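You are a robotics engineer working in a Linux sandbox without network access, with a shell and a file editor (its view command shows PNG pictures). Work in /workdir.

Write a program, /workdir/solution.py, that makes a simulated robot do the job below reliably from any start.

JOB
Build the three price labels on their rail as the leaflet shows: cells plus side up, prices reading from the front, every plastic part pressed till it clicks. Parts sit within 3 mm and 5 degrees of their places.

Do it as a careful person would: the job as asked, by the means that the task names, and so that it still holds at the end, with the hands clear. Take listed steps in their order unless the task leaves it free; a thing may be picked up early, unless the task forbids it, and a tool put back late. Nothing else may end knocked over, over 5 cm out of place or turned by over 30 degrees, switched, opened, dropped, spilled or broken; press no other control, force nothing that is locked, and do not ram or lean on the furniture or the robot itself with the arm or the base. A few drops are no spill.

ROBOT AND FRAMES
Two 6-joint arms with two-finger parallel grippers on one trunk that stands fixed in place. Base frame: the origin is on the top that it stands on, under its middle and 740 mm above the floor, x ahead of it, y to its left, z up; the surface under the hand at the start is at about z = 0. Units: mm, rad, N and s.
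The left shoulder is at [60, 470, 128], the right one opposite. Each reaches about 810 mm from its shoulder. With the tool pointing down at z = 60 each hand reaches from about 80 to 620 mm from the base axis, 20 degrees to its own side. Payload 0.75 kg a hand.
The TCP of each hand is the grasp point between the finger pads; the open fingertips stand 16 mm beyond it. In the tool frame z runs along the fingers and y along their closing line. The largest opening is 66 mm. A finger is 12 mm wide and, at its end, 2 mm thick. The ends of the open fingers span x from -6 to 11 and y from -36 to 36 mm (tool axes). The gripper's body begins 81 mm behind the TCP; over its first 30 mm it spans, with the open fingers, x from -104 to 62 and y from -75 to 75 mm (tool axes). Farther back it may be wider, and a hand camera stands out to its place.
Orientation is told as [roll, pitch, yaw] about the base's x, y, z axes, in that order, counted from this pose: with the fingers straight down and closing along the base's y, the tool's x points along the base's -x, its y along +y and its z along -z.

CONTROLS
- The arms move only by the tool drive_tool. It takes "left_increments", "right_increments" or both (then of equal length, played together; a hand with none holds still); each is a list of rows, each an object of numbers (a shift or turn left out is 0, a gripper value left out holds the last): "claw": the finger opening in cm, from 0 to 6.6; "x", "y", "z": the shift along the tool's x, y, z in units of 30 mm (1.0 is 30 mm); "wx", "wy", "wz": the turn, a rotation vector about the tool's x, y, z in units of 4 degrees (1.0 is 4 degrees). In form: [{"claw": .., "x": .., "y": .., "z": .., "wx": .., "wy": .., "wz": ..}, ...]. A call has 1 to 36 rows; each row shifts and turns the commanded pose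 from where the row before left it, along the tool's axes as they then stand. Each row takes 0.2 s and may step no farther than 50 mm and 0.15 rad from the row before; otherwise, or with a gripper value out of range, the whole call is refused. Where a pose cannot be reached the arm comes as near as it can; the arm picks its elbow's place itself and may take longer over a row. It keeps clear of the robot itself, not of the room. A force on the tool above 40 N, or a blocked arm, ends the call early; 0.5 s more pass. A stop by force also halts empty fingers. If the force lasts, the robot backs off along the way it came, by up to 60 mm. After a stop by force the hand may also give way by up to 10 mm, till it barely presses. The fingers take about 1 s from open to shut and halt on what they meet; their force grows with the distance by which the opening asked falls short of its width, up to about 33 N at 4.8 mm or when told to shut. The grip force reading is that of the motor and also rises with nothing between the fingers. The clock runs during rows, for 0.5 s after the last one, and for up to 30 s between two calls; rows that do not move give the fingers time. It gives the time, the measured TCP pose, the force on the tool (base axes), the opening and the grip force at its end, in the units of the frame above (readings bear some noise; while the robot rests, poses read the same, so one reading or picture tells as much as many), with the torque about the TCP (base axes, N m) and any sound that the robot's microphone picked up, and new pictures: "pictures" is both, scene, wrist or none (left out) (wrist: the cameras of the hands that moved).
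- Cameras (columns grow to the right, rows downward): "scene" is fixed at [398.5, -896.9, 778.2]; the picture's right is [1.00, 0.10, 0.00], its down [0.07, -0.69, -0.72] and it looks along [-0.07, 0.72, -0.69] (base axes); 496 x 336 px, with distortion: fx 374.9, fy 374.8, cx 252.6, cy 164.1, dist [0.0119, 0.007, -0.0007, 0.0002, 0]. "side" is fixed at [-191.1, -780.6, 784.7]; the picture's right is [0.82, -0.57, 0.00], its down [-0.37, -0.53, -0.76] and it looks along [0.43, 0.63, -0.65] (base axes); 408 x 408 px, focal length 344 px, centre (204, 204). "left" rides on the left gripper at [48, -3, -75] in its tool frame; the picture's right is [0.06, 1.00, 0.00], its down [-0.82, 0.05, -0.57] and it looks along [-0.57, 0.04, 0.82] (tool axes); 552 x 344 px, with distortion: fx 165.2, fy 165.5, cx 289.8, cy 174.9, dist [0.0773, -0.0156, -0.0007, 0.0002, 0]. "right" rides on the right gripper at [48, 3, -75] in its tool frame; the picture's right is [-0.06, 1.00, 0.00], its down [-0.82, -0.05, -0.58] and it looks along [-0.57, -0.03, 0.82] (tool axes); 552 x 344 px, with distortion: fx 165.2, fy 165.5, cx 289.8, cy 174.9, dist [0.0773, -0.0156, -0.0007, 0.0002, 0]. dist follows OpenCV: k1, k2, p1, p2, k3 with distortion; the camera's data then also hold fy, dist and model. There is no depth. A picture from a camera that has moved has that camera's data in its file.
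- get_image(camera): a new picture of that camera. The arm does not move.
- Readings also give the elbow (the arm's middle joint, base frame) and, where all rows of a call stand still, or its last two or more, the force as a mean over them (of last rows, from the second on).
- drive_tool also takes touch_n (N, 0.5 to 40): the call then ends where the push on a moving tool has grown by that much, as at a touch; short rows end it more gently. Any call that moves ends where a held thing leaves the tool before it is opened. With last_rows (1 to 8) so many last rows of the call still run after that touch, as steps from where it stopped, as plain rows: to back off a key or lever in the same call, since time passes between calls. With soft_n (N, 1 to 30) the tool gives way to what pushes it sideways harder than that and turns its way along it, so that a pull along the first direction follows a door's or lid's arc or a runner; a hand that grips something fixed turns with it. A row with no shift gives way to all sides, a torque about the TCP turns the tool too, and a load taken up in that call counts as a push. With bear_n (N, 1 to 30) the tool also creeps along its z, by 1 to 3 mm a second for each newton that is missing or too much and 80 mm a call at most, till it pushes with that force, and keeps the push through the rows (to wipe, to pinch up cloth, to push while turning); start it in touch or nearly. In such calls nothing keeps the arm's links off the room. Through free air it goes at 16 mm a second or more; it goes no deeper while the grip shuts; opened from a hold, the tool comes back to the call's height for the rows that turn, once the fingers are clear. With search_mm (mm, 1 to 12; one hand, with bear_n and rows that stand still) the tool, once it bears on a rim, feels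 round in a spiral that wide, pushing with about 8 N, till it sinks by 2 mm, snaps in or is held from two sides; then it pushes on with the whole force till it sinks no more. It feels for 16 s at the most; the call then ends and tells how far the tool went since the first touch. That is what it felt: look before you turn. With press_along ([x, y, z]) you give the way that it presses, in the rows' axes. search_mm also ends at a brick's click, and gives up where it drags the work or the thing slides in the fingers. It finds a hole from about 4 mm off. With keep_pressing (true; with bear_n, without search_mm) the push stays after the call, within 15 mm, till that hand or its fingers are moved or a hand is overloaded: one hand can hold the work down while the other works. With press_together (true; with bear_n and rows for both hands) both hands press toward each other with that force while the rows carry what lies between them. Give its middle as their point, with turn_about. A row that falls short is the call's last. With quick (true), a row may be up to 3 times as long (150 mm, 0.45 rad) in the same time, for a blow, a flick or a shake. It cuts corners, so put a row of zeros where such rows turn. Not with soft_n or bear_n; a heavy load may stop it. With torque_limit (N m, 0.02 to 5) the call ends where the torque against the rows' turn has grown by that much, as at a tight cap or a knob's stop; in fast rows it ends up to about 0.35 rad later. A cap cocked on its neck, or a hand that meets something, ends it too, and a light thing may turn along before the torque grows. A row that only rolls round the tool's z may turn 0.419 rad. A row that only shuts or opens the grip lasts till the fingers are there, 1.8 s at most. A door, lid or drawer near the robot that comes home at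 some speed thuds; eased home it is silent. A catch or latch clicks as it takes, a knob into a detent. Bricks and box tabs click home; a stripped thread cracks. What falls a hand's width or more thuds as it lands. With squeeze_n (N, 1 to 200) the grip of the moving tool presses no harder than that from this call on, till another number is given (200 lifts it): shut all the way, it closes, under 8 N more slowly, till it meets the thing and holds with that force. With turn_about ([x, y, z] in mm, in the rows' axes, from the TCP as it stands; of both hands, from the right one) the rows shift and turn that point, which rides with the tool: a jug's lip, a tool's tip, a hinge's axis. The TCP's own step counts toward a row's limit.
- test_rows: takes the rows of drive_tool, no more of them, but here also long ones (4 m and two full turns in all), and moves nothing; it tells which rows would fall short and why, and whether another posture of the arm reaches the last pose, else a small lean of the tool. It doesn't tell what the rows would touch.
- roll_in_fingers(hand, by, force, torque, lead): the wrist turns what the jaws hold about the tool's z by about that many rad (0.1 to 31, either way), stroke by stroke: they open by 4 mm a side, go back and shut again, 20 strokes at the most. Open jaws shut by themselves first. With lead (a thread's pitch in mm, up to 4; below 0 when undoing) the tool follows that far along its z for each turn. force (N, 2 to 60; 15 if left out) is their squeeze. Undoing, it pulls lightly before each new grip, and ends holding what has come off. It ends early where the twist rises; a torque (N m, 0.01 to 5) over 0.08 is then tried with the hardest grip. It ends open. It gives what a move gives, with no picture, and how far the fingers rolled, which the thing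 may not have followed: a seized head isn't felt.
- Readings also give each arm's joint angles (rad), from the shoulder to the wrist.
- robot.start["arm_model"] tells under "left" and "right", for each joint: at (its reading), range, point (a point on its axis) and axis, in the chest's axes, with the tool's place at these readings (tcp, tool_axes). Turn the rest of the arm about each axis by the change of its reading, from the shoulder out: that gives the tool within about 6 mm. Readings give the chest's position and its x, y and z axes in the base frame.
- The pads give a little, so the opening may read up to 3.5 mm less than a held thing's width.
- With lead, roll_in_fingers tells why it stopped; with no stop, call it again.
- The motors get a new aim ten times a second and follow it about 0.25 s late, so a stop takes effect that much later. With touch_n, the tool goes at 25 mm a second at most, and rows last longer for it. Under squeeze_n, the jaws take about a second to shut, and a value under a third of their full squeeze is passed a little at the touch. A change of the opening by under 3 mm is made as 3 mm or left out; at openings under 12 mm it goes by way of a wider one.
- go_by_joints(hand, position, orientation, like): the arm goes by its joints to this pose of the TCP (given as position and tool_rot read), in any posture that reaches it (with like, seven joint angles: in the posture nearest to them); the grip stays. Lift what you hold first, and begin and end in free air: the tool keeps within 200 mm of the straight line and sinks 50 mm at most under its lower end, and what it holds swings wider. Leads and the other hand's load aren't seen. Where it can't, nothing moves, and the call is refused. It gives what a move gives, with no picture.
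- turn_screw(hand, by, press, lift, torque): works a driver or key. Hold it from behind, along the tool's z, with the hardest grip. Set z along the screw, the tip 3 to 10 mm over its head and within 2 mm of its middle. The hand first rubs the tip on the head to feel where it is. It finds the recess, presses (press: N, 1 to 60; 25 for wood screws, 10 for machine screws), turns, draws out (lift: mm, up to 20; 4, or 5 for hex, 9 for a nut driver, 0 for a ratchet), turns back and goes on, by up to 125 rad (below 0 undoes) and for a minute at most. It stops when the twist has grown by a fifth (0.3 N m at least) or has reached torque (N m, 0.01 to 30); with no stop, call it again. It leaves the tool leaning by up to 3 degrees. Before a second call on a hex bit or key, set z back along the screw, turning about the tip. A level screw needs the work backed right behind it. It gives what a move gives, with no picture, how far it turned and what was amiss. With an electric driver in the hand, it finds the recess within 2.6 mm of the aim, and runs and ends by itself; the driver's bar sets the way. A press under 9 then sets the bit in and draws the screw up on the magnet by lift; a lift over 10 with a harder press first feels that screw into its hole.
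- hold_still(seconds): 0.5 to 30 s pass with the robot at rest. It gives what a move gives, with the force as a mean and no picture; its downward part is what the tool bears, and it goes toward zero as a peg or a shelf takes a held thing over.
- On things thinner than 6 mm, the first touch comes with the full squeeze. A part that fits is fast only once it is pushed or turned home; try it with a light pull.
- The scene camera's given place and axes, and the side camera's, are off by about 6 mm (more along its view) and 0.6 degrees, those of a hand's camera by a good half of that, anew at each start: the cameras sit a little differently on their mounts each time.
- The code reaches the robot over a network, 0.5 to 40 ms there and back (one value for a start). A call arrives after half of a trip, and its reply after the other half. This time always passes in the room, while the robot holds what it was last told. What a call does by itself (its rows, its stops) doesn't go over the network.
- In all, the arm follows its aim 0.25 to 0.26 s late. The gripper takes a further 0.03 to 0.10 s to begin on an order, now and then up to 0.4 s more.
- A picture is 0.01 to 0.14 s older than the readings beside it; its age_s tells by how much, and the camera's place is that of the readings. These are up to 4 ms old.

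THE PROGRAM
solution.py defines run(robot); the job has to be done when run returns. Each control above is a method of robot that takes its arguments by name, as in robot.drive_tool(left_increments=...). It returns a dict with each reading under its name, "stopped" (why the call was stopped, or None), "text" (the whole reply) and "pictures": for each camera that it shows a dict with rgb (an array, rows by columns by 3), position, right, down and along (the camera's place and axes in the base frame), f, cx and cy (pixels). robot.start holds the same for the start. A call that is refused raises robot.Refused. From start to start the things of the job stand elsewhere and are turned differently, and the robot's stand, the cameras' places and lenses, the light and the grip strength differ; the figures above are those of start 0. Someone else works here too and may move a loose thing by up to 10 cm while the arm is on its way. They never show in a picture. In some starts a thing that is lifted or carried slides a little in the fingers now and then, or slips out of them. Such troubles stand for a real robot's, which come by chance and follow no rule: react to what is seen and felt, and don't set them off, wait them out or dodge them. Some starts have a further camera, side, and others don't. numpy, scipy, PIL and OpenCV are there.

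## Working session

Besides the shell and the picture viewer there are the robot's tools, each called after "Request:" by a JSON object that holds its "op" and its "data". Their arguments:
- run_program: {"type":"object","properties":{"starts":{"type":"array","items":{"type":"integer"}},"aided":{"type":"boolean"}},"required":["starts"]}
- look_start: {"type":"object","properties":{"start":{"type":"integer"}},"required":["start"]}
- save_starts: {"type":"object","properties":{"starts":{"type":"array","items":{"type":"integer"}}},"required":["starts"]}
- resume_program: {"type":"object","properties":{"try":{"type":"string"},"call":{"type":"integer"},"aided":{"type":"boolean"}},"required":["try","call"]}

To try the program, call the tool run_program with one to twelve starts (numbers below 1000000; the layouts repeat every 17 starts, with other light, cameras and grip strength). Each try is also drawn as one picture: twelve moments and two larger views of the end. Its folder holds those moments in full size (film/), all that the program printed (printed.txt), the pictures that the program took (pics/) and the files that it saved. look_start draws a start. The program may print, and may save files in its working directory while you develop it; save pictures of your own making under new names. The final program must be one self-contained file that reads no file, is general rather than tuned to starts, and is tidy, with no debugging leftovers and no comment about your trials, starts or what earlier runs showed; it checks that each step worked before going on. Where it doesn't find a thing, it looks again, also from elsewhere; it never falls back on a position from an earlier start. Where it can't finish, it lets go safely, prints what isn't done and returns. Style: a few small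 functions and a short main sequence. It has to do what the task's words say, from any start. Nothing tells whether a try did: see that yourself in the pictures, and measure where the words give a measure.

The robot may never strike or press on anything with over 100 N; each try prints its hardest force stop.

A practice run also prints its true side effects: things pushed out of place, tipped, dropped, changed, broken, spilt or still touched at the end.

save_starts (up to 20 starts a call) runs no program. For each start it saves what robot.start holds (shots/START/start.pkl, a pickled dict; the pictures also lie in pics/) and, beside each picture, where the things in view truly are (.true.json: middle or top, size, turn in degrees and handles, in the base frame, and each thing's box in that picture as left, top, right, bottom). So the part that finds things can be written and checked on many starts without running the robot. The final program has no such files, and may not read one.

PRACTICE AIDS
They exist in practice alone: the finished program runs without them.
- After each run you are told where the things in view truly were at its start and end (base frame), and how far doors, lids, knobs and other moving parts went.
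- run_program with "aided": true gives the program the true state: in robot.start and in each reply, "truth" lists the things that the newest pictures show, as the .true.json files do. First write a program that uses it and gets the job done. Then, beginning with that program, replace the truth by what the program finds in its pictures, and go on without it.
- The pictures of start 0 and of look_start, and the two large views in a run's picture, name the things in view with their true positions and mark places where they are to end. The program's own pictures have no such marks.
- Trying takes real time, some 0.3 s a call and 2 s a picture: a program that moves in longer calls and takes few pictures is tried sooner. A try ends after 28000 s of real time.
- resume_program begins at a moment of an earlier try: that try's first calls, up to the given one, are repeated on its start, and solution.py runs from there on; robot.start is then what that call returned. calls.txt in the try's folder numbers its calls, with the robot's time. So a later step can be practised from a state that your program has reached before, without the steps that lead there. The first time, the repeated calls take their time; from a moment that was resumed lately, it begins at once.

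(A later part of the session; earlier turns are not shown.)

View /workdir/v/a.png

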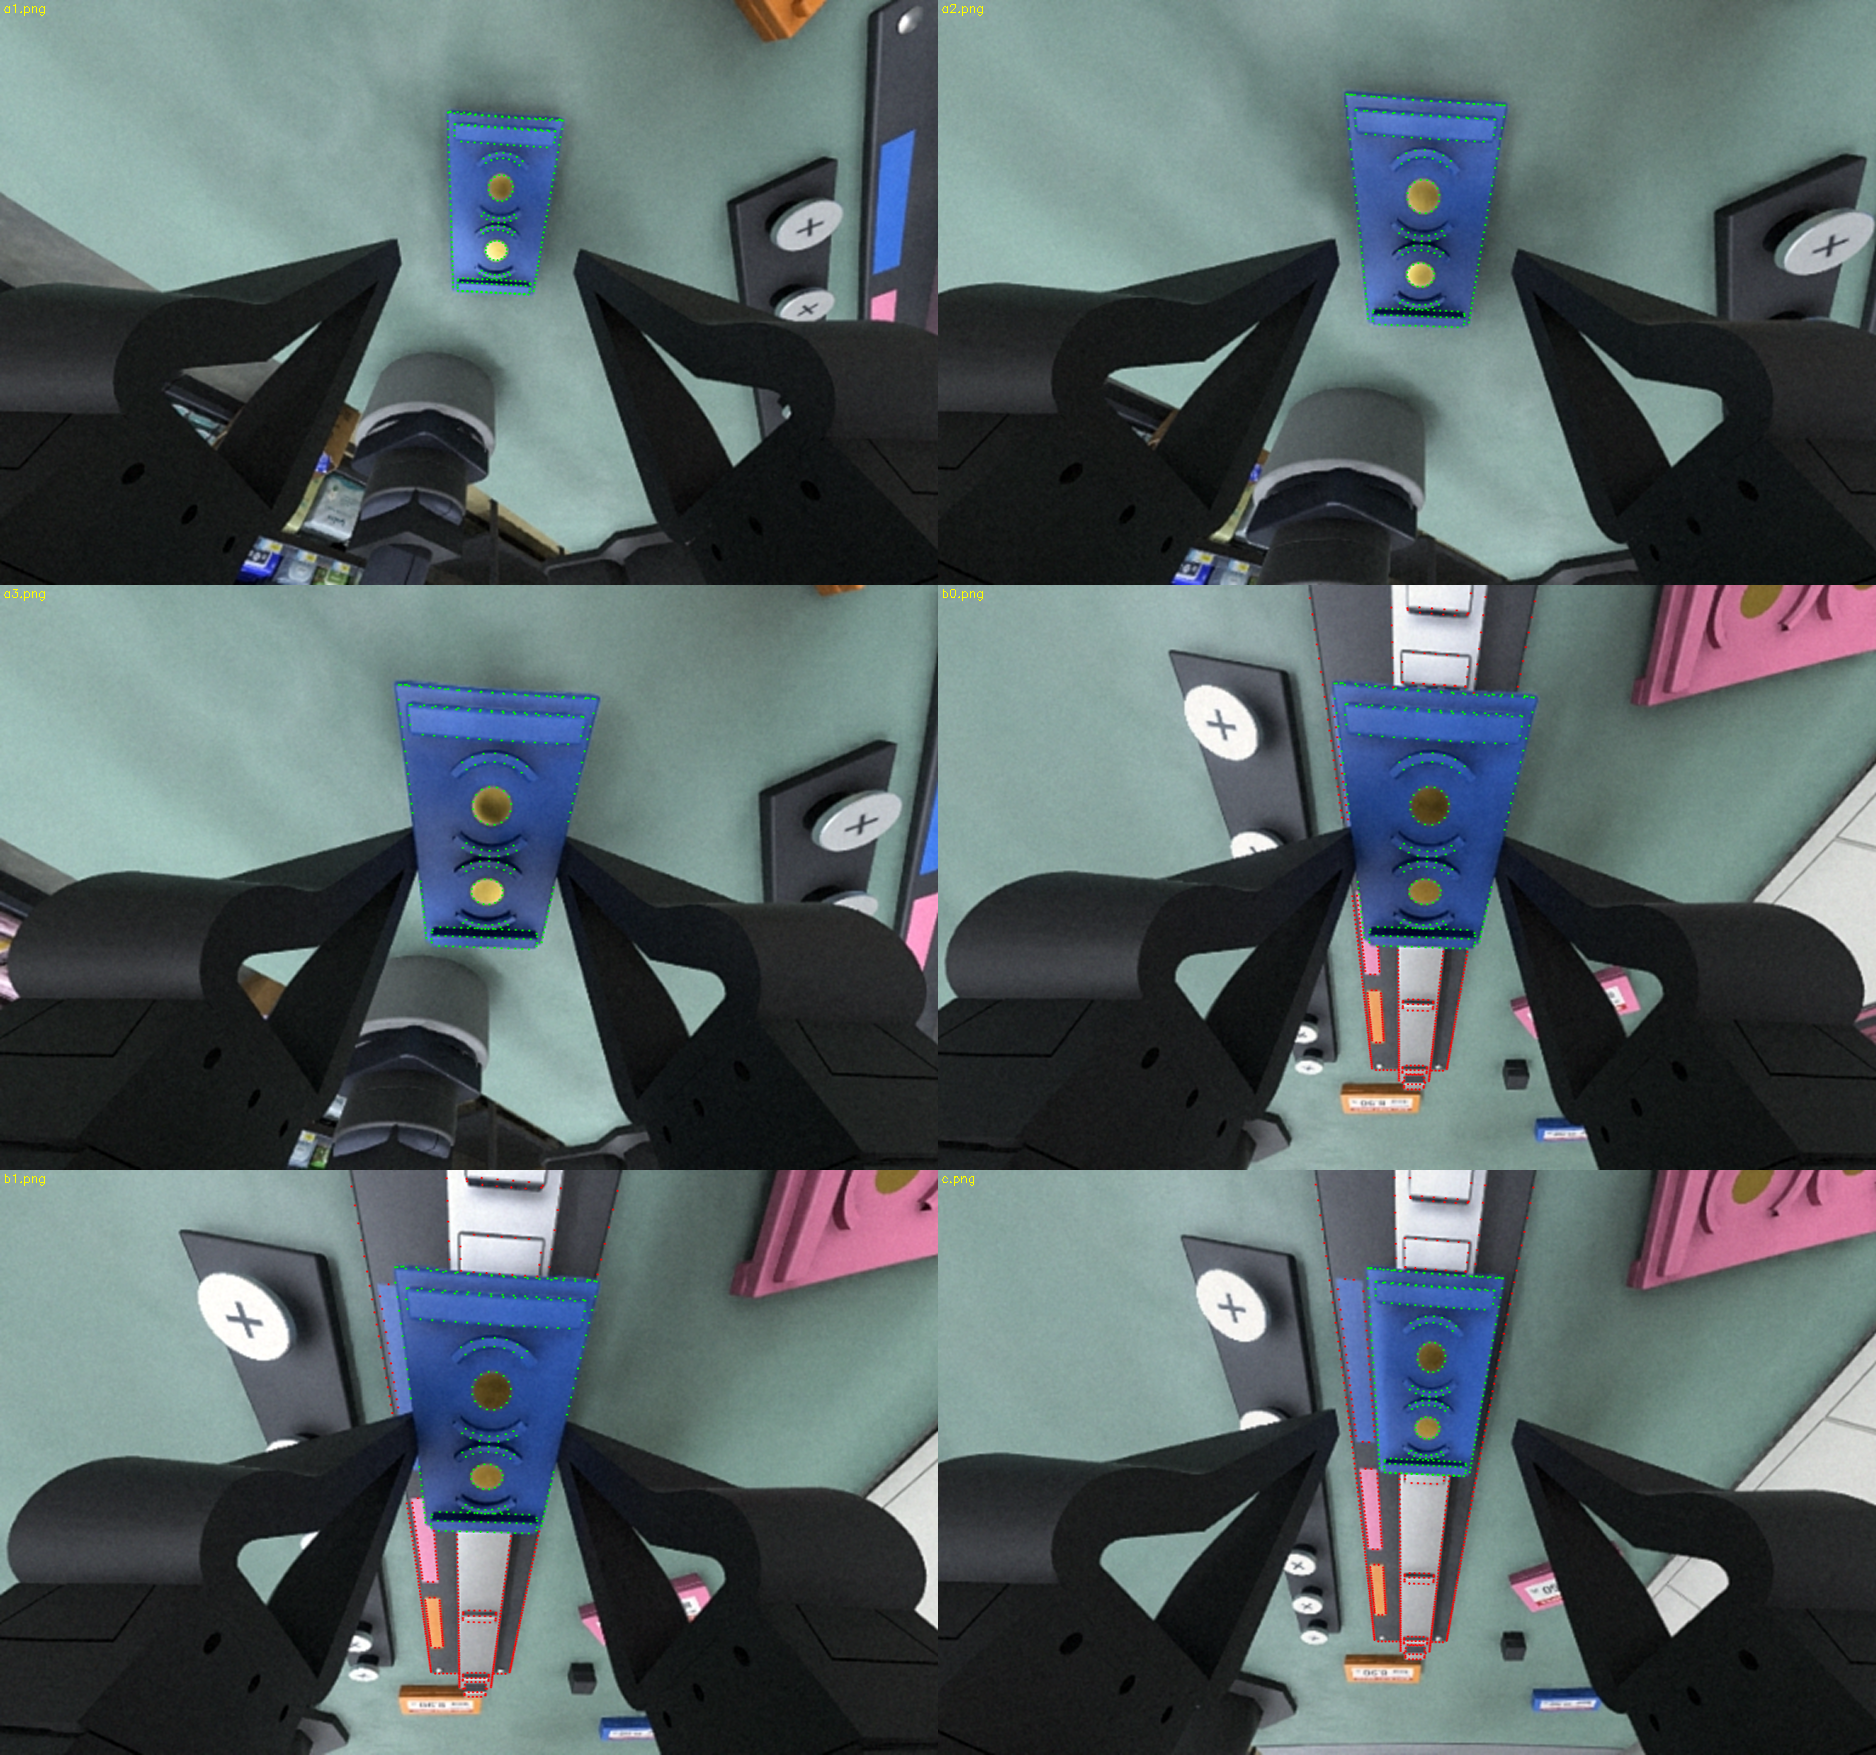

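```bash
cd /workdir; wc -l dev/src/*.py dev/*.py; cat dev/src/a_geo.py
```

```text
  111 dev/src/a_geo.py
  193 dev/src/b_see.py
  197 dev/src/c_hand.py
   53 dev/src/d_bench.py
   24 dev/a5.py
   21 dev/a6.py
   29 dev/a7.py
   26 dev/a8.py
   41 dev/arm2.py
   54 dev/base.py
   24 dev/cam.py
   31 dev/col.py
  554 dev/core.py
   12 dev/f1.py
   15 dev/f2.py
   47 dev/f3.py
   13 dev/f4.py
   91 dev/fit.py
   11 dev/k1.py
   22 dev/k2.py
   24 dev/lay.py
   14 dev/mont.py
   28 dev/off.py
   39 dev/partfit.py
   20 dev/plot.py
   24 dev/r2.py
    8 dev/r3.py
   31 dev/railfit.py
   32 dev/rec.py
   27 dev/seg.py
   17 dev/t1.py
   18 dev/t2.py
   12 dev/t3.py
 1863 total
"""Builds three price labels on their rail, with two arms and their hand cameras.

Places are 4x4 poses in the rail's frame (mm): x across the rail and away from the robot, y along
it to the left, z up from the table. A part's frame is the same, with its origin under its middle.
The tool's frame has its origin between the fingertips.
"""
from collections import namedtuple
from itertools import product

import cv2
import numpy as np
from numpy.linalg import inv, norm
from scipy.optimize import least_squares
from scipy.spatial.transform import Rotation


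# ---------------------------------------------------------------- poses

def pose(p=(0, 0, 0), r=(0, 0, 0)):
    """The pose with position p and rotation vector r; both may be stacks."""
    p, r = np.broadcast_arrays(np.array(p, float), np.array(r, float))
    T = np.zeros(p.shape[:-1] + (4, 4))
    T[..., :3, :3] = Rotation.from_rotvec(r.reshape(-1, 3).copy()).as_matrix().reshape(p.shape + (3,))
    T[..., :3, 3], T[..., 3, 3] = p, 1
    return T


def flat(x=0, y=0, z=0, yaw=0):
    return pose((x, y, z), (0, 0, yaw))


def frame(axes, p=(0, 0, 0)):
    return pose(p, Rotation.from_matrix(np.transpose(axes)).as_rotvec())


def gap(A, B):
    """The shift and the turn from A to B, in A's axes."""
    D = inv(A) @ B
    turn = Rotation.from_matrix(D[..., :3, :3].reshape(-1, 3, 3)).as_rotvec()
    return np.concatenate([D[..., :3, 3], turn.reshape(D.shape[:-2] + (3,))], -1)


def apply(T, points):
    return points @ np.swapaxes(T[..., :3, :3], -1, -2) + T[..., None, :3, 3]


def apart(A, B):
    return norm(A[..., :2, 3] - B[..., :2, 3], axis=-1)


def lattice(*axes):
    return np.stack(np.meshgrid(*axes, indexing='ij'), -1).reshape(-1, len(axes)).astype(float)


# ---------------------------------------------------------------- shapes

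Shape = namedtuple('Shape', 'points tangents boxes')
Kind = namedtuple('Kind', 'name colour shape size grip turns')


def box(width, length, low, high, x=0, y=0):
    return np.array([[x - width / 2, y - length / 2, low], [x + width / 2, y + length / 2, high]])


def line(a, b, step=3):
    a, b = np.array(a, float), np.array(b, float)
    n = max(2, int(norm(b - a) / step))
    return np.linspace(a, b, n + 2)[1:-1], np.tile((b - a) / norm(b - a), (n, 1))


def arc(radius, z, y=0, middle=0, span=2 * np.pi, n=16):
    a = middle + span * ((np.arange(n) + 0.5) / n - 0.5)
    return (np.c_[radius * np.cos(a), y + radius * np.sin(a), np.full(n, z)],
            np.c_[-np.sin(a), np.cos(a), np.zeros(n)])


def outline(b, step=3):
    corners = np.unique(lattice(*b.T), axis=0)
    return [line(p, q, step) for p, q in product(corners, corners) if (p <= q).all() and (p < q).sum() == 1]


def shape(boxes, marks=(), step=3):
    """The edges of a solid made of boxes, and those of the marks on it."""
    edges = list(marks)
    for P, T in (edge for b in boxes for edge in outline(b, step)):
        around = [P + 0.05 * d for d in lattice(*[[0] if t else [-1, 1] for t in T[0]])]
        filled = sum(np.any([((b[0] < Q) & (Q < b[1])).all(1) for b in boxes], 0) for Q in around)
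        edges.append((P[filled % 2 == 1], T[filled % 2 == 1]))
    return Shape(*map(np.vstack, zip(*edges)), list(boxes))


SLOTS = {'blue': 100, 'pink': 0, 'orange': -100}
STRIP_X, BAR_TOP, POST_Y, WELL_Y, BACK_FLOOR, BACK_CHANNEL = -36.3, 21.2, 169.1, 16.6, 12.1, 6.5
RAIL = shape([box(79.5, 389.3, 0, 4.4, -5), box(29.5, 360, 4.4, BAR_TOP)]
             + [box(22.4, 7.9, BAR_TOP, 24.9, 0, y) for y in (-150, -50, 50, 150)]
             + [box(18.7, 10.9, BAR_TOP, 28.8, 0, y) for y in (-POST_Y, POST_Y)],
             [e for y in SLOTS.values() for e in outline(box(11, 80, 4.4, 4.4, STRIP_X, y), 4)], 4)
BACK = shape([box(49.7, 90, BACK_CHANNEL, BACK_FLOOR)]
             + [box(8.95, 90, 0, BACK_CHANNEL, x) for x in (-20.375, 20.375)]
             + [box(43, 5.8, BACK_FLOOR, 17.1, 0, y) for y in (-38.5, 38.5)],
             [arc(6, BACK_FLOOR, y) for y in (-WELL_Y, WELL_Y)]
             + [arc(r, 15.7, y, a, 1.4, 7) for r, y, a in product((13.6, 15.7), (-WELL_Y, WELL_Y), (-1.57, 1.57))])
DISPLAY = shape([box(50, 90, 0, 11)], outline(box(34.4, 72, 11, 11, 0.4)) + [line((9.3, -34, 11), (9.3, 34, 11))])
CAP = shape([box(30, 22, 0, 17)], step=2)
CELL = shape([], [arc(12.25, 5, n=48)])

BACKS = {c: Kind(c + ' back', c, BACK, (49.7, 90, 12.1), 3, 2) for c in SLOTS}
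DISPLAYS = {c: Kind(c + ' display', c, DISPLAY, (50, 90, 11), 3, 1) for c in SLOTS}
END_CAP = Kind('end cap', 'black', CAP, (30, 22, 17), 6, 2)
COIN_CELL = Kind('cell', 'white', CELL, (24.5, 24.5, 5), 0.5, 24)
KINDS = [*BACKS.values(), *DISPLAYS.values(), END_CAP, COIN_CELL]
```

```bash
cd /workdir; cat dev/src/b_see.py
```

```text
# ---------------------------------------------------------------- seeing

Fit = namedtuple('Fit', 'pose share count info')


def finger(opening, side):
    """The inner corners of a fingertip, and the edges that run back from them."""
    y = opening / 2 - 0.1
    return np.array([[12.9, y + 19.7, -40], [5, y + 2, 0], [5, y, 0], [-5, y, 0], [-19.4, y + 4, -40]]) * (1, side, 1)


def pixel_rays(pic):
    K = np.array([[pic['f'], 0, pic['cx']], [0, pic['fy'], pic['cy']], [0, 0, 1]])
    h, w = pic['rgb'].shape[:2]
    xy = cv2.undistortPointsIter(lattice(range(h), range(w))[:, None, ::-1].copy(), K, np.array(pic['dist']),
                                 None, None, (3, 20, 1e-3))
    return np.dstack([xy.reshape(h, w, 2), np.ones((h, w))]).astype(np.float32)


class View:
    """A picture of a hand's camera, sorted by colour, and the place that it was taken from."""

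    def __init__(self, hand, pic):
        self.hand, self.pic, self.q, self.opening = hand, pic, hand.q, hand.opening
        self.rgb = pic['rgb'].astype(np.float32)
        self.interpret()

    def interpret(self):
        self.place = self.hand.tool(self.q) @ self.hand.mount
        self.clear = cv2.erode(np.uint8(~self.fingers()), np.ones((5, 5), np.uint8)) > 0
        rgb = cv2.GaussianBlur(self.rgb, (0, 0), 0.6) + 8
        r, g, b = rgb[:150:3, ::3][self.clear[:150:3, ::3]].T
        green = (g > 70) & (r < 0.93 * g) & (r > 0.7 * g) & (b < 1.05 * g)
        if green.sum() > 100:
            self.hand.table = np.median(np.c_[r / g, g / g, b / g][green], 0) * np.median(g[green])
        tone = np.log(rgb / self.hand.table)
        red, blue, light = tone[..., 0] - tone[..., 1], tone[..., 2] - tone[..., 1], tone.max(2)
        lit = light > -0.7
        masks = dict(blue=lit & (blue > 0.33) & (red < 0.1 - 0.2 * blue),
                     pink=lit & (red > 0.4) & (blue > 0.22 * red),
                     orange=lit & (red > 0.33) & (blue < -0.3),
                     red=lit & (red > 0.5) & (abs(blue) < 0.3),
                     black=light < -0.6,
                     white=(light > 0.15) & (abs(red - 0.15) < 0.12) & (abs(blue - 0.08) < 0.12),
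                     table=(abs(light) < 0.55) & (red < 0.07) & (red > -0.15) & (abs(blue) < 0.1))
        self.masks = {name: mask & self.clear for name, mask in masks.items()}

    def fingers(self):
        eye, rays = self.hand.mount[:3, 3], self.hand.rays @ np.float32(self.hand.mount[:3, :3].T)
        covered = False
        for side in (-1, 1):
            back, outer, near, far, rear = finger(self.opening, side)
            knuckle = np.array([[20, side * 50, -60], [20, 0, -60]])
            edges = (back, outer), knuckle, (near, far), (far, rear)
            within = [rays @ np.float32(np.cross(a - eye, b - eye)) * side < 0 for a, b in edges]
            covered = covered | (within[0] | within[1]) & within[2] & within[3]
        return covered

    def project(self, T, points):
        P = apply(inv(self.place) @ T, points)
        x, y = (P[:, :2] / np.maximum(P[:, 2:], 1e-3)).T
        k1, k2, p1, p2, k3 = self.pic['dist']
        r2 = np.minimum(x * x + y * y, 4.5)
        gain = 1 + r2 * (k1 + r2 * (k2 + r2 * k3))
        u, v = x * gain + 2 * p1 * x * y + p2 * (r2 + 2 * x * x), y * gain + p1 * (r2 + 2 * y * y) + 2 * p2 * x * y
        return np.c_[self.pic['f'] * u + self.pic['cx'], self.pic['fy'] * v + self.pic['cy']]

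    def shows(self, mask, T, points):
        """Which of the points fall on the mask."""
        u, v = self.project(T, points).T
        inside = (u > 2) & (v > 2) & (u < mask.shape[1] - 3) & (v < mask.shape[0] - 3)
        inside[inside] = mask[np.int32(v[inside] + 0.5), np.int32(u[inside] + 0.5)]
        return inside

    def share(self, colour, T, points):
        """The share of the points in sight that have this colour."""
        return self.shows(self.masks[colour], T, points).sum() / max(1, self.shows(self.clear, T, points).sum())

    def blobs(self, colour, z):
        """The patches of a colour as rectangles at height z: pose, width and length."""
        for contour in cv2.findContours(np.uint8(self.masks[colour]), cv2.RETR_LIST, cv2.CHAIN_APPROX_NONE)[0]:
            rays = self.hand.rays[contour[:, 0, 1], contour[:, 0, 0]] @ self.place[:3, :3].T
            if len(rays) > 14 and rays[:, 2].max() < -0.1 and cv2.contourArea(contour, True) < 0:
                xy = self.place[:2, 3] + rays[:, :2] * (z - self.place[2, 3]) / rays[:, 2:]
                centre, size, angle = cv2.minAreaRect(np.float32(xy))
                yield flat(*centre, 0, np.radians(angle + 90 * (size[0] > size[1]))), min(size), max(size)

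    def in_sight(self, T, points, solids):
        seen = self.shows(self.clear, T, points)
        for place, solid in solids:
            P, eye = apply(inv(place) @ T, points), (inv(place) @ self.place)[:3, 3]
            for low, high in solid.boxes:
                t = np.sort([(low + 0.05 - P) / (eye - P + 1e-9), (high - 0.05 - P) / (eye - P + 1e-9)], 0)
                seen &= np.maximum(t[0].max(1), 0) > t[1].min(1)
        return seen

    def edges(self, at, normal, reach):
        """Offset and strength of the picture's best edge within reach of each pixel, along its normal."""
        s = np.arange(-reach - 1, reach + 1.01, 0.5)
        profile = 0
        for side in (-1, 0, 1):
            uv = np.float32((at + side * normal[:, ::-1] * (-1, 1))[:, None] + s[:, None] * normal[:, None])
            profile = profile + cv2.remap(self.rgb, uv, None, cv2.INTER_CUBIC, borderMode=cv2.BORDER_REPLICATE) / 3
        step, fine = (norm(p[:, 2:] - p[:, :-2], axis=2) for p in (profile, np.maximum(profile, 0) ** 1.7))
        s, mid, rows = s[1:-1], step[:, 1:-1], np.arange(len(at))
        peak = (mid >= step[:, :-2]) & (mid > step[:, 2:]) & (mid > 4)
        i = 1 + (peak * np.sqrt(mid) * np.exp(-(s[1:-1] / reach) ** 2)).argmax(1)
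        strength = step[rows, i] * peak.any(1)
        i = np.clip(i - 1 + np.argmax([fine[rows, i + k] for k in (-1, 0, 1)], 0), 1, len(s) - 2)
        a, b, c = (fine[rows, i + k] for k in (-1, 0, 1))
        return s[i] + np.clip((a - c) / 4 / np.minimum(a - 2 * b + c, -1e-6), -0.5, 0.5), strength

    def fit(self, model, guess, doubt, reaches=(5, 3, 2, 2), solids=(), start=None):
        """Moves a shape onto the picture's edges; doubt tells how far off the guess may be, axis by axis."""
        T, prior = guess if start is None else start, 1 / np.square(doubt)
        for reach in reaches:
            at = self.project(T, model.points)
            along = self.project(T, model.points + model.tangents * 0.1) - at
            use = self.in_sight(T, model.points, [(T, model), *solids]) & (norm(along, axis=1) > 0.015)
            if use.sum() < 10:
                return Fit(guess, 0, 0, np.zeros((6, 6)))
            P, normal = model.points[use], along[use, ::-1] * (-1, 1) / norm(along[use], axis=1)[:, None]
            offset, strength = self.edges(at[use], normal, reach)
            found = (at[use] * normal).sum(1) + offset
            for _ in range(3):
                miss, *moved = ((self.project(T, P + d) * normal).sum(1) - found for d in np.eye(4, 3, -1) * 0.01)
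                slope = (np.array(moved) - miss).T / 0.01
                J = np.c_[slope, np.cross(P, slope)]
                weight = np.minimum(strength / 20, 1) / (1 + (miss / max(0.3, reach / 5)) ** 2)
                info = J.T @ (J * weight[:, None])
                change = np.linalg.solve(info + np.diag(prior), -J.T @ (weight * miss) - prior * gap(guess, T))
                T = T @ pose(change[:3], change[3:])
        good = (abs(miss) < 0.8) & (strength > 0)
        return Fit(T, good.mean(), good.sum(), info)

    def best_fit(self, model, guess, doubt, tries=6, reaches=(8, 5, 3, 2, 2), solids=()):
        jolts = np.random.default_rng(0).normal(0, 0.7, (tries, 6)) * doubt * (np.arange(tries) > 0)[:, None]
        return max((self.fit(model, guess, doubt, reaches, solids, guess @ pose(j[:3], j[3:])) for j in jolts),
                   key=lambda f: f.count * f.share)

    def rail(self):
        """The rail, roughly, from its three colour strips."""
        strips = [[T[:2, 3] for T, width, length in self.blobs(c, 4) if 4 < width < 20 and 55 < length < 105]
                  for c in SLOTS]
        for left, middle, right in product(*strips):
            d = left - right
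            if 160 < norm(d) < 240 and norm((left + right) / 2 - middle) < 12:
                return flat(*middle, 0, np.arctan2(-d[0], d[1])) @ flat(-STRIP_X)

    def looks_like(self, kind, T):
        """Whether a fitted part has the colours of its kind."""
        def share(colour, xs, ys):
            return self.share(colour, T, lattice(xs, ys, kind.size[2:]))

        if kind.shape is CELL:
            return share('white', (-7, -4, 4, 7), (-7, -4, 4, 7)) > 0.5
        if kind.shape is CAP:
            return share('black', (-10, 0, 10), (-7, 0, 7)) > 0.7
        along = range(-32, 33, 4)
        if share(kind.colour, (-21, 21), along) < 0.6:
            return False
        if kind.shape is BACK:
            return share(kind.colour, (-12, 12), (-33, 0, 33)) > 0.6
        return (share(kind.colour, (-12, -6, 0), along) < 0.2
                and share('red', (12, 15), along) > share('red', (-12, -15), along) + 0.15)

    def stands_alone(self, kind, T):
        """Whether a fitted part is mostly in sight, with other colours round it."""
        width, length, height = kind.size
        ring = np.vstack([P for P, _ in outline(box(width + 14, length + 14, 0, 0), 5)])
        ring = ring[self.in_sight(T, ring, [(T, kind.shape)])]
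        return (self.shows(self.clear, T, kind.shape.points).mean() > 0.75
                and self.share(kind.colour, T, ring) < 0.25
                and (kind.shape is not CAP or self.share('table', T, ring) > 0.5))

    def find(self, kind, heights=(0,)):
        """The parts of a kind that lie flat in this picture."""
        width, length, height = kind.size
        found = []
        for z in heights:
            for T, across, along in self.blobs(kind.colour, z + height * (1 if kind.shape is CELL else 0.6)):
                if not (0.75 * width < across + 5 < width + 35 and 0.6 * length < along < length + 30):
                    continue
                yaws = (0, np.pi) if kind.shape is DISPLAY else np.arange(6) * np.pi / 6 if kind.shape is CAP else (0,)
                far = norm(T[:3, 3] - self.place[:3, 3])
                doubt = (4, 4, far / 150, 0.005, 0.005, 0.15)
                reach = 2 + 600 / far
                fits = [self.fit(kind.shape, T @ flat(0, 0, z, yaw), doubt, (reach, reach, 3, 2, 1.5)) for yaw in yaws]
                fits = [f for f in fits if f.share > 0.5 and self.looks_like(kind, f.pose) and self.stands_alone(kind, f.pose)]
                found += sorted(fits, key=lambda f: f.share)[-1:]
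        return found
```

```bash
cd /workdir; cat dev/src/c_hand.py dev/src/d_bench.py
```

```text
# ---------------------------------------------------------------- the arms

TIPS = flat(4, 0, 16)
DOWN = frame([(-1, 0, 0), (0, 1, 0), (0, 0, -1)])
WRIST, REACH = np.array([[-4, 0, -216]]), 588
SAG, PLAY = np.array([0, -18, -8, 0, 0, 0]) / 1e3, np.array([5.5, 11, 7, 1.5, 1.5, 4]) / 1e3
LEARNING = np.array([0.1, 0.5, 0.5, 0.1, 0.15, 0.1])
LEVER = np.array([1, 1, 1, 200, 200, 200])


class Hand:
    """An arm with its gripper and camera. Its model is corrected from every view of the rail."""

    def __init__(self, robot, side):
        self.robot, self.side, self.sign = robot, side, 1 if side == 'left' else -1
        model, chest = robot.start['arm_model'][side], robot.start['chest position']
        self.zero, self.limits, point, axis = (np.delete(model[k], 2, 0) for k in ('at', 'range', 'point', 'axis'))
        self.twists = np.zeros((6, 4, 4))
        for twist, p, a in zip(self.twists, point + chest, axis / norm(axis, axis=1)[:, None]):
            twist[:3] = np.c_[np.cross(np.eye(3), a), np.cross(p, a)]
        self.shoulder, self.home = point[1] + chest, frame(model['tool_axes'], np.add(model['tcp'], chest))
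        self.errors, self.sightings, self.fix = np.zeros(13), [], np.eye(4)
        self.note(robot.start)
        self.aim, self.sag = self.q, SAG
        pic = robot.start['pictures'][side]
        self.mount = inv(self.tool(self.q)) @ frame([pic['right'], pic['down'], pic['along']], pic['position'])
        self.rays, self.table = pixel_rays(pic), np.median(pic['rgb'][:100], (0, 1)) + 8

    def tcp(self, q):
        """The pose that the robot reads at these joint angles, in its base frame."""
        a = (q - self.zero)[..., None, None]
        turns = np.eye(4) + np.sin(a) * self.twists + (1 - np.cos(a)) * (self.twists @ self.twists)
        T = self.home
        for i in range(5, -1, -1):
            T = turns[..., i, :, :] @ T
        return T

    def base(self, errors=None):
        x, y, yaw = (self.errors if errors is None else errors)[:3]
        return flat(x, y, 0, yaw)

    def tool(self, q, errors=None):
        """Where the fingertips truly are. The errors: the base's place, joint offsets, flex, camera turn."""
        e = self.errors if errors is None else errors
        load = np.sin(q[..., 1:2] + q[..., 2:3] * (0, 0, 1, 0, 0, 0)) * np.r_[0, e[8:10], 0, 0, 0]
        T = self.base(e) @ self.tcp(q + np.r_[0, e[3:8]] + load) @ TIPS @ pose(r=e[10:])
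        return self.fix @ T if errors is None else T

    def jacobian(self, q, model):
        T = model(q[..., None, :] + np.eye(7, 6, -1) * 1e-5)
        return T[..., 0, :, :], np.swapaxes(gap(T[..., :1, :, :], T[..., 1:, :, :]), -1, -2) / 1e-5

    def solve(self, goal, q=None):
        """The joint angles for a pose, or a stack of them, and how far they miss it."""
        fresh = q is None
        if fresh:
            way = (inv(self.base()) @ goal)[..., :3, 3] - self.shoulder
            q = np.zeros(way.shape[:-1] + (6,)) + (0, 0.2, 1.4, 0, 1.5, 0)
            q[..., 0] = -self.sign * np.arctan2(way[..., 1], way[..., 0])
            q[..., 5] = gap(self.tool(q), goal)[..., 5] * np.sign(self.jacobian(self.q, self.tcp)[1][5, 5])
        for _ in range(25):
            T, J = self.jacobian(q, self.tool)
            miss, J = gap(T, goal) * LEVER, J * LEVER[:, None]
            if abs(miss).max() < 0.02:
                break
            Jt = np.swapaxes(J, -1, -2)
            step = np.linalg.solve(Jt @ J + 30 * np.eye(6), Jt @ miss[..., None])[..., 0]
            q = q + step / np.maximum(1, abs(step).max(-1, keepdims=True) / 0.4)
            q[..., :5] = np.clip(q[..., :5], *self.limits[:5].T)
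        if fresh:
            q[..., 5] = (q[..., 5] + np.pi) % (2 * np.pi) - np.pi
        return q, norm(miss, axis=-1)

    def note(self, reply):
        """Takes in a reply; the joint readings are coarse and are refined by the position reading."""
        self.reply, self.opening = reply, reply[self.side + '_grip_width']
        q = np.delete(reply[self.side + '_joint angles'], 2)
        T, J = self.jacobian(q, self.tcp)
        self.q = q + np.linalg.pinv(J[:3]) @ gap(T, pose(reply[self.side + '_position']))[:3]

    def calibrate_mount(self, views):
        """Places the camera against the fingertips, which all its pictures show."""
        view = View(self, dict(views[0].pic, rgb=np.percentile([v.rgb for v in views], 75, axis=0)))
        view.place, view.clear = self.mount, np.ones_like(view.clear)
        tips = shape([], [line(*finger(self.opening, side)[i:i + 2], 1.5) for side in (-1, 1) for i in (0, 2, 3)])
        found = view.best_fit(tips, np.eye(4), (4, 4, 4, 1e-4, 1e-4, 1e-4), 8, (14, 10, 6, 3, 2))
        self.mount = inv(found.pose) @ self.mount
        return found.share > 0.7

    def calibrate(self, view, rail):
        """Learns from a fit of the rail, and makes the model true for this very place."""
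        if not self.sightings:
            self.errors[:3] = gap(rail.pose, self.base())[[0, 1, 5]]
        true = inv(rail.pose) @ view.place @ inv(self.mount)
        nudge = np.eye(6) * 1e-5
        carry = gap(true, pose(nudge[:, :3], nudge[:, 3:]) @ true).T / 1e-5
        spread = carry @ inv(rail.info + np.eye(6) * 1e-3) @ carry.T + np.diag(0.4 / LEVER) ** 2
        self.sightings.append((view.q, true, inv(np.linalg.cholesky(spread))))
        q, tools, weights = map(np.array, zip(*self.sightings))
        usual = np.r_[1e3, 1e3, 10, 0.01, 0.01, 0.04, 0.04, 0.04, 0.008, 0.008, 0.005, 0.005, 0.005]
        self.errors = least_squares(
            lambda e: np.r_[(weights @ gap(tools, self.tool(q, e))[..., None]).ravel(), e / usual],
            self.errors, x_scale=np.minimum(usual, 3), loss='soft_l1', max_nfev=20).x
        self.fix = true @ inv(self.tool(view.q, self.errors))
        view.place = true @ self.mount

    def here(self):
        return self.tool(self.q)

    def look(self):
        return View(self, self.drive([self.aim], pictures='wrist')['pictures'][self.side])

    def reset_aim(self):
        """Sets the robot's aim outright, since rows only tell steps from it."""
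        T = self.tcp(self.aim) @ DOWN
        angles = Rotation.from_matrix(T[:3, :3]).as_euler('xyz')
        self.note(self.robot.go_by_joints(hand=self.side, position=T[:3, 3].tolist(), orientation=angles.tolist()))

    def drive(self, aims, opening=None, **options):
        """Plays joint aims as rows, and returns the reply."""
        T = self.tcp(np.array([self.aim, *aims]))
        steps = gap(T[:-1], T[1:]) / np.repeat([30, np.radians(4)], 3)
        rows = [dict(zip(('x', 'y', 'z', 'wx', 'wy', 'wz'), step.tolist())) for step in steps]
        if opening is not None:
            rows[0]['claw'] = opening / 10
        for i in range(0, len(rows), 36):
            self.note(self.robot.drive_tool(**{self.side + '_increments': rows[i:i + 36]}, **options))
            self.aim = aims[:i + 36][-1]
            if self.reply['stopped']:
                self.aim = self.q
                break
        return self.reply

    def grip(self, opening):
        return self.drive([self.aim] * 7, opening)

    def follow(self, path, stride=30, **options):
        """Goes along joint angles. While a joint moves, its aim leads it by what friction and weight take."""
        path = np.array([self.q, *path])
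        T = self.tcp(path)
        steps = gap(T[:-1], T[1:])
        cost = np.r_[0, np.cumsum(np.maximum(norm(steps[:, :3], axis=1) / stride, norm(steps[:, 3:], axis=1) / 0.1))]
        marks = np.linspace(0, cost[-1], 2 + int(cost[-1]))
        aims, way, last = [], np.zeros(6), self.q
        for q in np.array([np.interp(marks[1:], cost, angles) for angles in path.T]).T:
            moves = abs(q - last) > 8e-4
            way[moves] = np.sign(q - last)[moves]
            aims += [] if aims else [last + self.sag + way * PLAY]
            last = np.where(moves, q, last)
            aims.append(last + self.sag + way * PLAY)
        reply = self.drive(aims + [aims[-1], last + self.sag], **options)
        if not reply['stopped']:
            self.sag = np.clip(self.sag + LEARNING * (last - self.q) * (way != 0), SAG - 0.025, SAG + 0.025)
        return reply

    def straight(self, goal, stride=30, **options):
        here = self.here()
        step = gap(here, goal) * np.linspace(0, 1, 9)[1:, None]
        path = self.solve(here @ pose(step[:, :3], step[:, 3:]), np.tile(self.q, (8, 1)))[0]
        return self.follow(path, stride, **options)

    def settle(self, goal, within=0.5, height=1.0):
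        """Goes to a pose close by. The last bit is left to the wrist, whose joints stick least."""
        for _ in range(15):
            T, J = self.jacobian(self.q, self.tool)
            to_world = np.kron(np.eye(2), T[:3, :3])
            miss = to_world @ gap(T, goal)
            if norm(miss[:2]) > 2.5 or abs(miss[2]) > height or norm(miss[3:5]) > 0.02:
                self.straight(goal, 10)
            elif norm(miss[:2]) > within or abs(miss[5]) > 0.006:
                turn = np.r_[0, 0, 0, np.linalg.solve((to_world @ J)[[0, 1, 5], 3:], miss[[0, 1, 5]])]
                aim = self.q + turn + self.sag
                self.drive([aim + (0, 0, 0, 0, 0, 0.008), aim + PLAY * np.clip(turn / 0.003, -1, 1)])
            else:
                return True
        return False

    def in_reach(self, T):
        """The poses drawn toward the shoulder as far as the arm's length demands."""
        arm = apply(T, WRIST)[..., 0, :] - apply(self.base(), self.shoulder[None])[0]
        most = np.sqrt(REACH ** 2 - arm[..., 2:] ** 2)
        return pose(arm * (1, 1, 0) * np.minimum(0, most / norm(arm[..., :2], axis=-1, keepdims=True) - 1)) @ T

    def route(self, goal, height):
        """Joint angles that go up to a height, across and down to the goal."""
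        self.fix = np.eye(4)
        start, end = self.q, self.solve(goal)[0]
        t = np.linspace(0, 1, 30)
        q = np.array([start] * 5 + list(start + t[:, None] * (end - start)) + [end] * 5)
        T = self.tool(q)
        low = T[[0, -1], 2, 3]
        high = np.maximum(low, height)
        T[:, 2, 3] = np.interp(np.arange(40), (0, 5, 34, 39), (low[0], *high, low[1]))
        T[1:-1] = self.in_reach(T[1:-1])
        return self.solve(T, q)[0]


# ---------------------------------------------------------------- the table

SURVEY = ((330, 450, -0.25, 0), (300, 450, 0.1, 0), (220, 450, 0.35, 0),
          (190, 170, 0.25, -0.2), (260, 120, 0, -0.3), (360, 140, -0.3, -0.2))
RAIL_DOUBT = np.array([2, 2, 2, 0.008, 0.008, 0.008])


def grasp(kind, turn=0, lean=0):
    """The tool in a part's frame: closing across it, turned about the upright, leaning along it."""
    return flat(0, 0, kind.grip + 5 * abs(np.sin(lean)), np.pi / 2 + turn) @ DOWN @ pose(r=(0, lean, 0))


def above(T, height):
    return flat(z=height) @ T


class Bench:
    def __init__(self, robot):
        self.hands = [Hand(robot, side) for side in ('left', 'right')]
        self.placed = []

    def park(self, hand):
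        hand.follow(hand.route(hand.base() @ flat(250, hand.sign * 470, 250) @ DOWN, 240))

    def look(self, hand, solids=()):
        view = hand.look()
        rail = view.best_fit(RAIL, np.eye(4), RAIL_DOUBT, 3, solids=[*self.placed, *solids])
        if rail.count > 120 and rail.share > 0.6:
            hand.calibrate(view, rail)
        view.railfit = rail
        return view

    def survey(self, hand):
        views = []
        for x, y, pitch, roll in SURVEY:
            hand.follow(hand.route(hand.base() @ pose((x, hand.sign * y, 250), (hand.sign * roll, pitch, 0)) @ DOWN, 240))
            views.append(hand.look())
        hand.calibrate_mount(views)
        for view in views:
            view.interpret()
            rough = view.rail()
            if rough is not None:
                rail = view.best_fit(RAIL, rough, (6, 6, 12, 0.04, 0.04, 0.02), 10, (12, 8, 5, 3, 2, 2))
                if rail.share > 0.6:
                    hand.calibrate(view, rail)
                    hand.fix = np.eye(4)
        for y, yaw in ((80, 0), (120, -1.5)):
            hand.follow(hand.route(hand.in_reach(flat(-20, hand.sign * y, 100, hand.sign * yaw) @ DOWN), 100))
            self.look(hand)
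        self.park(hand)
        return views
```

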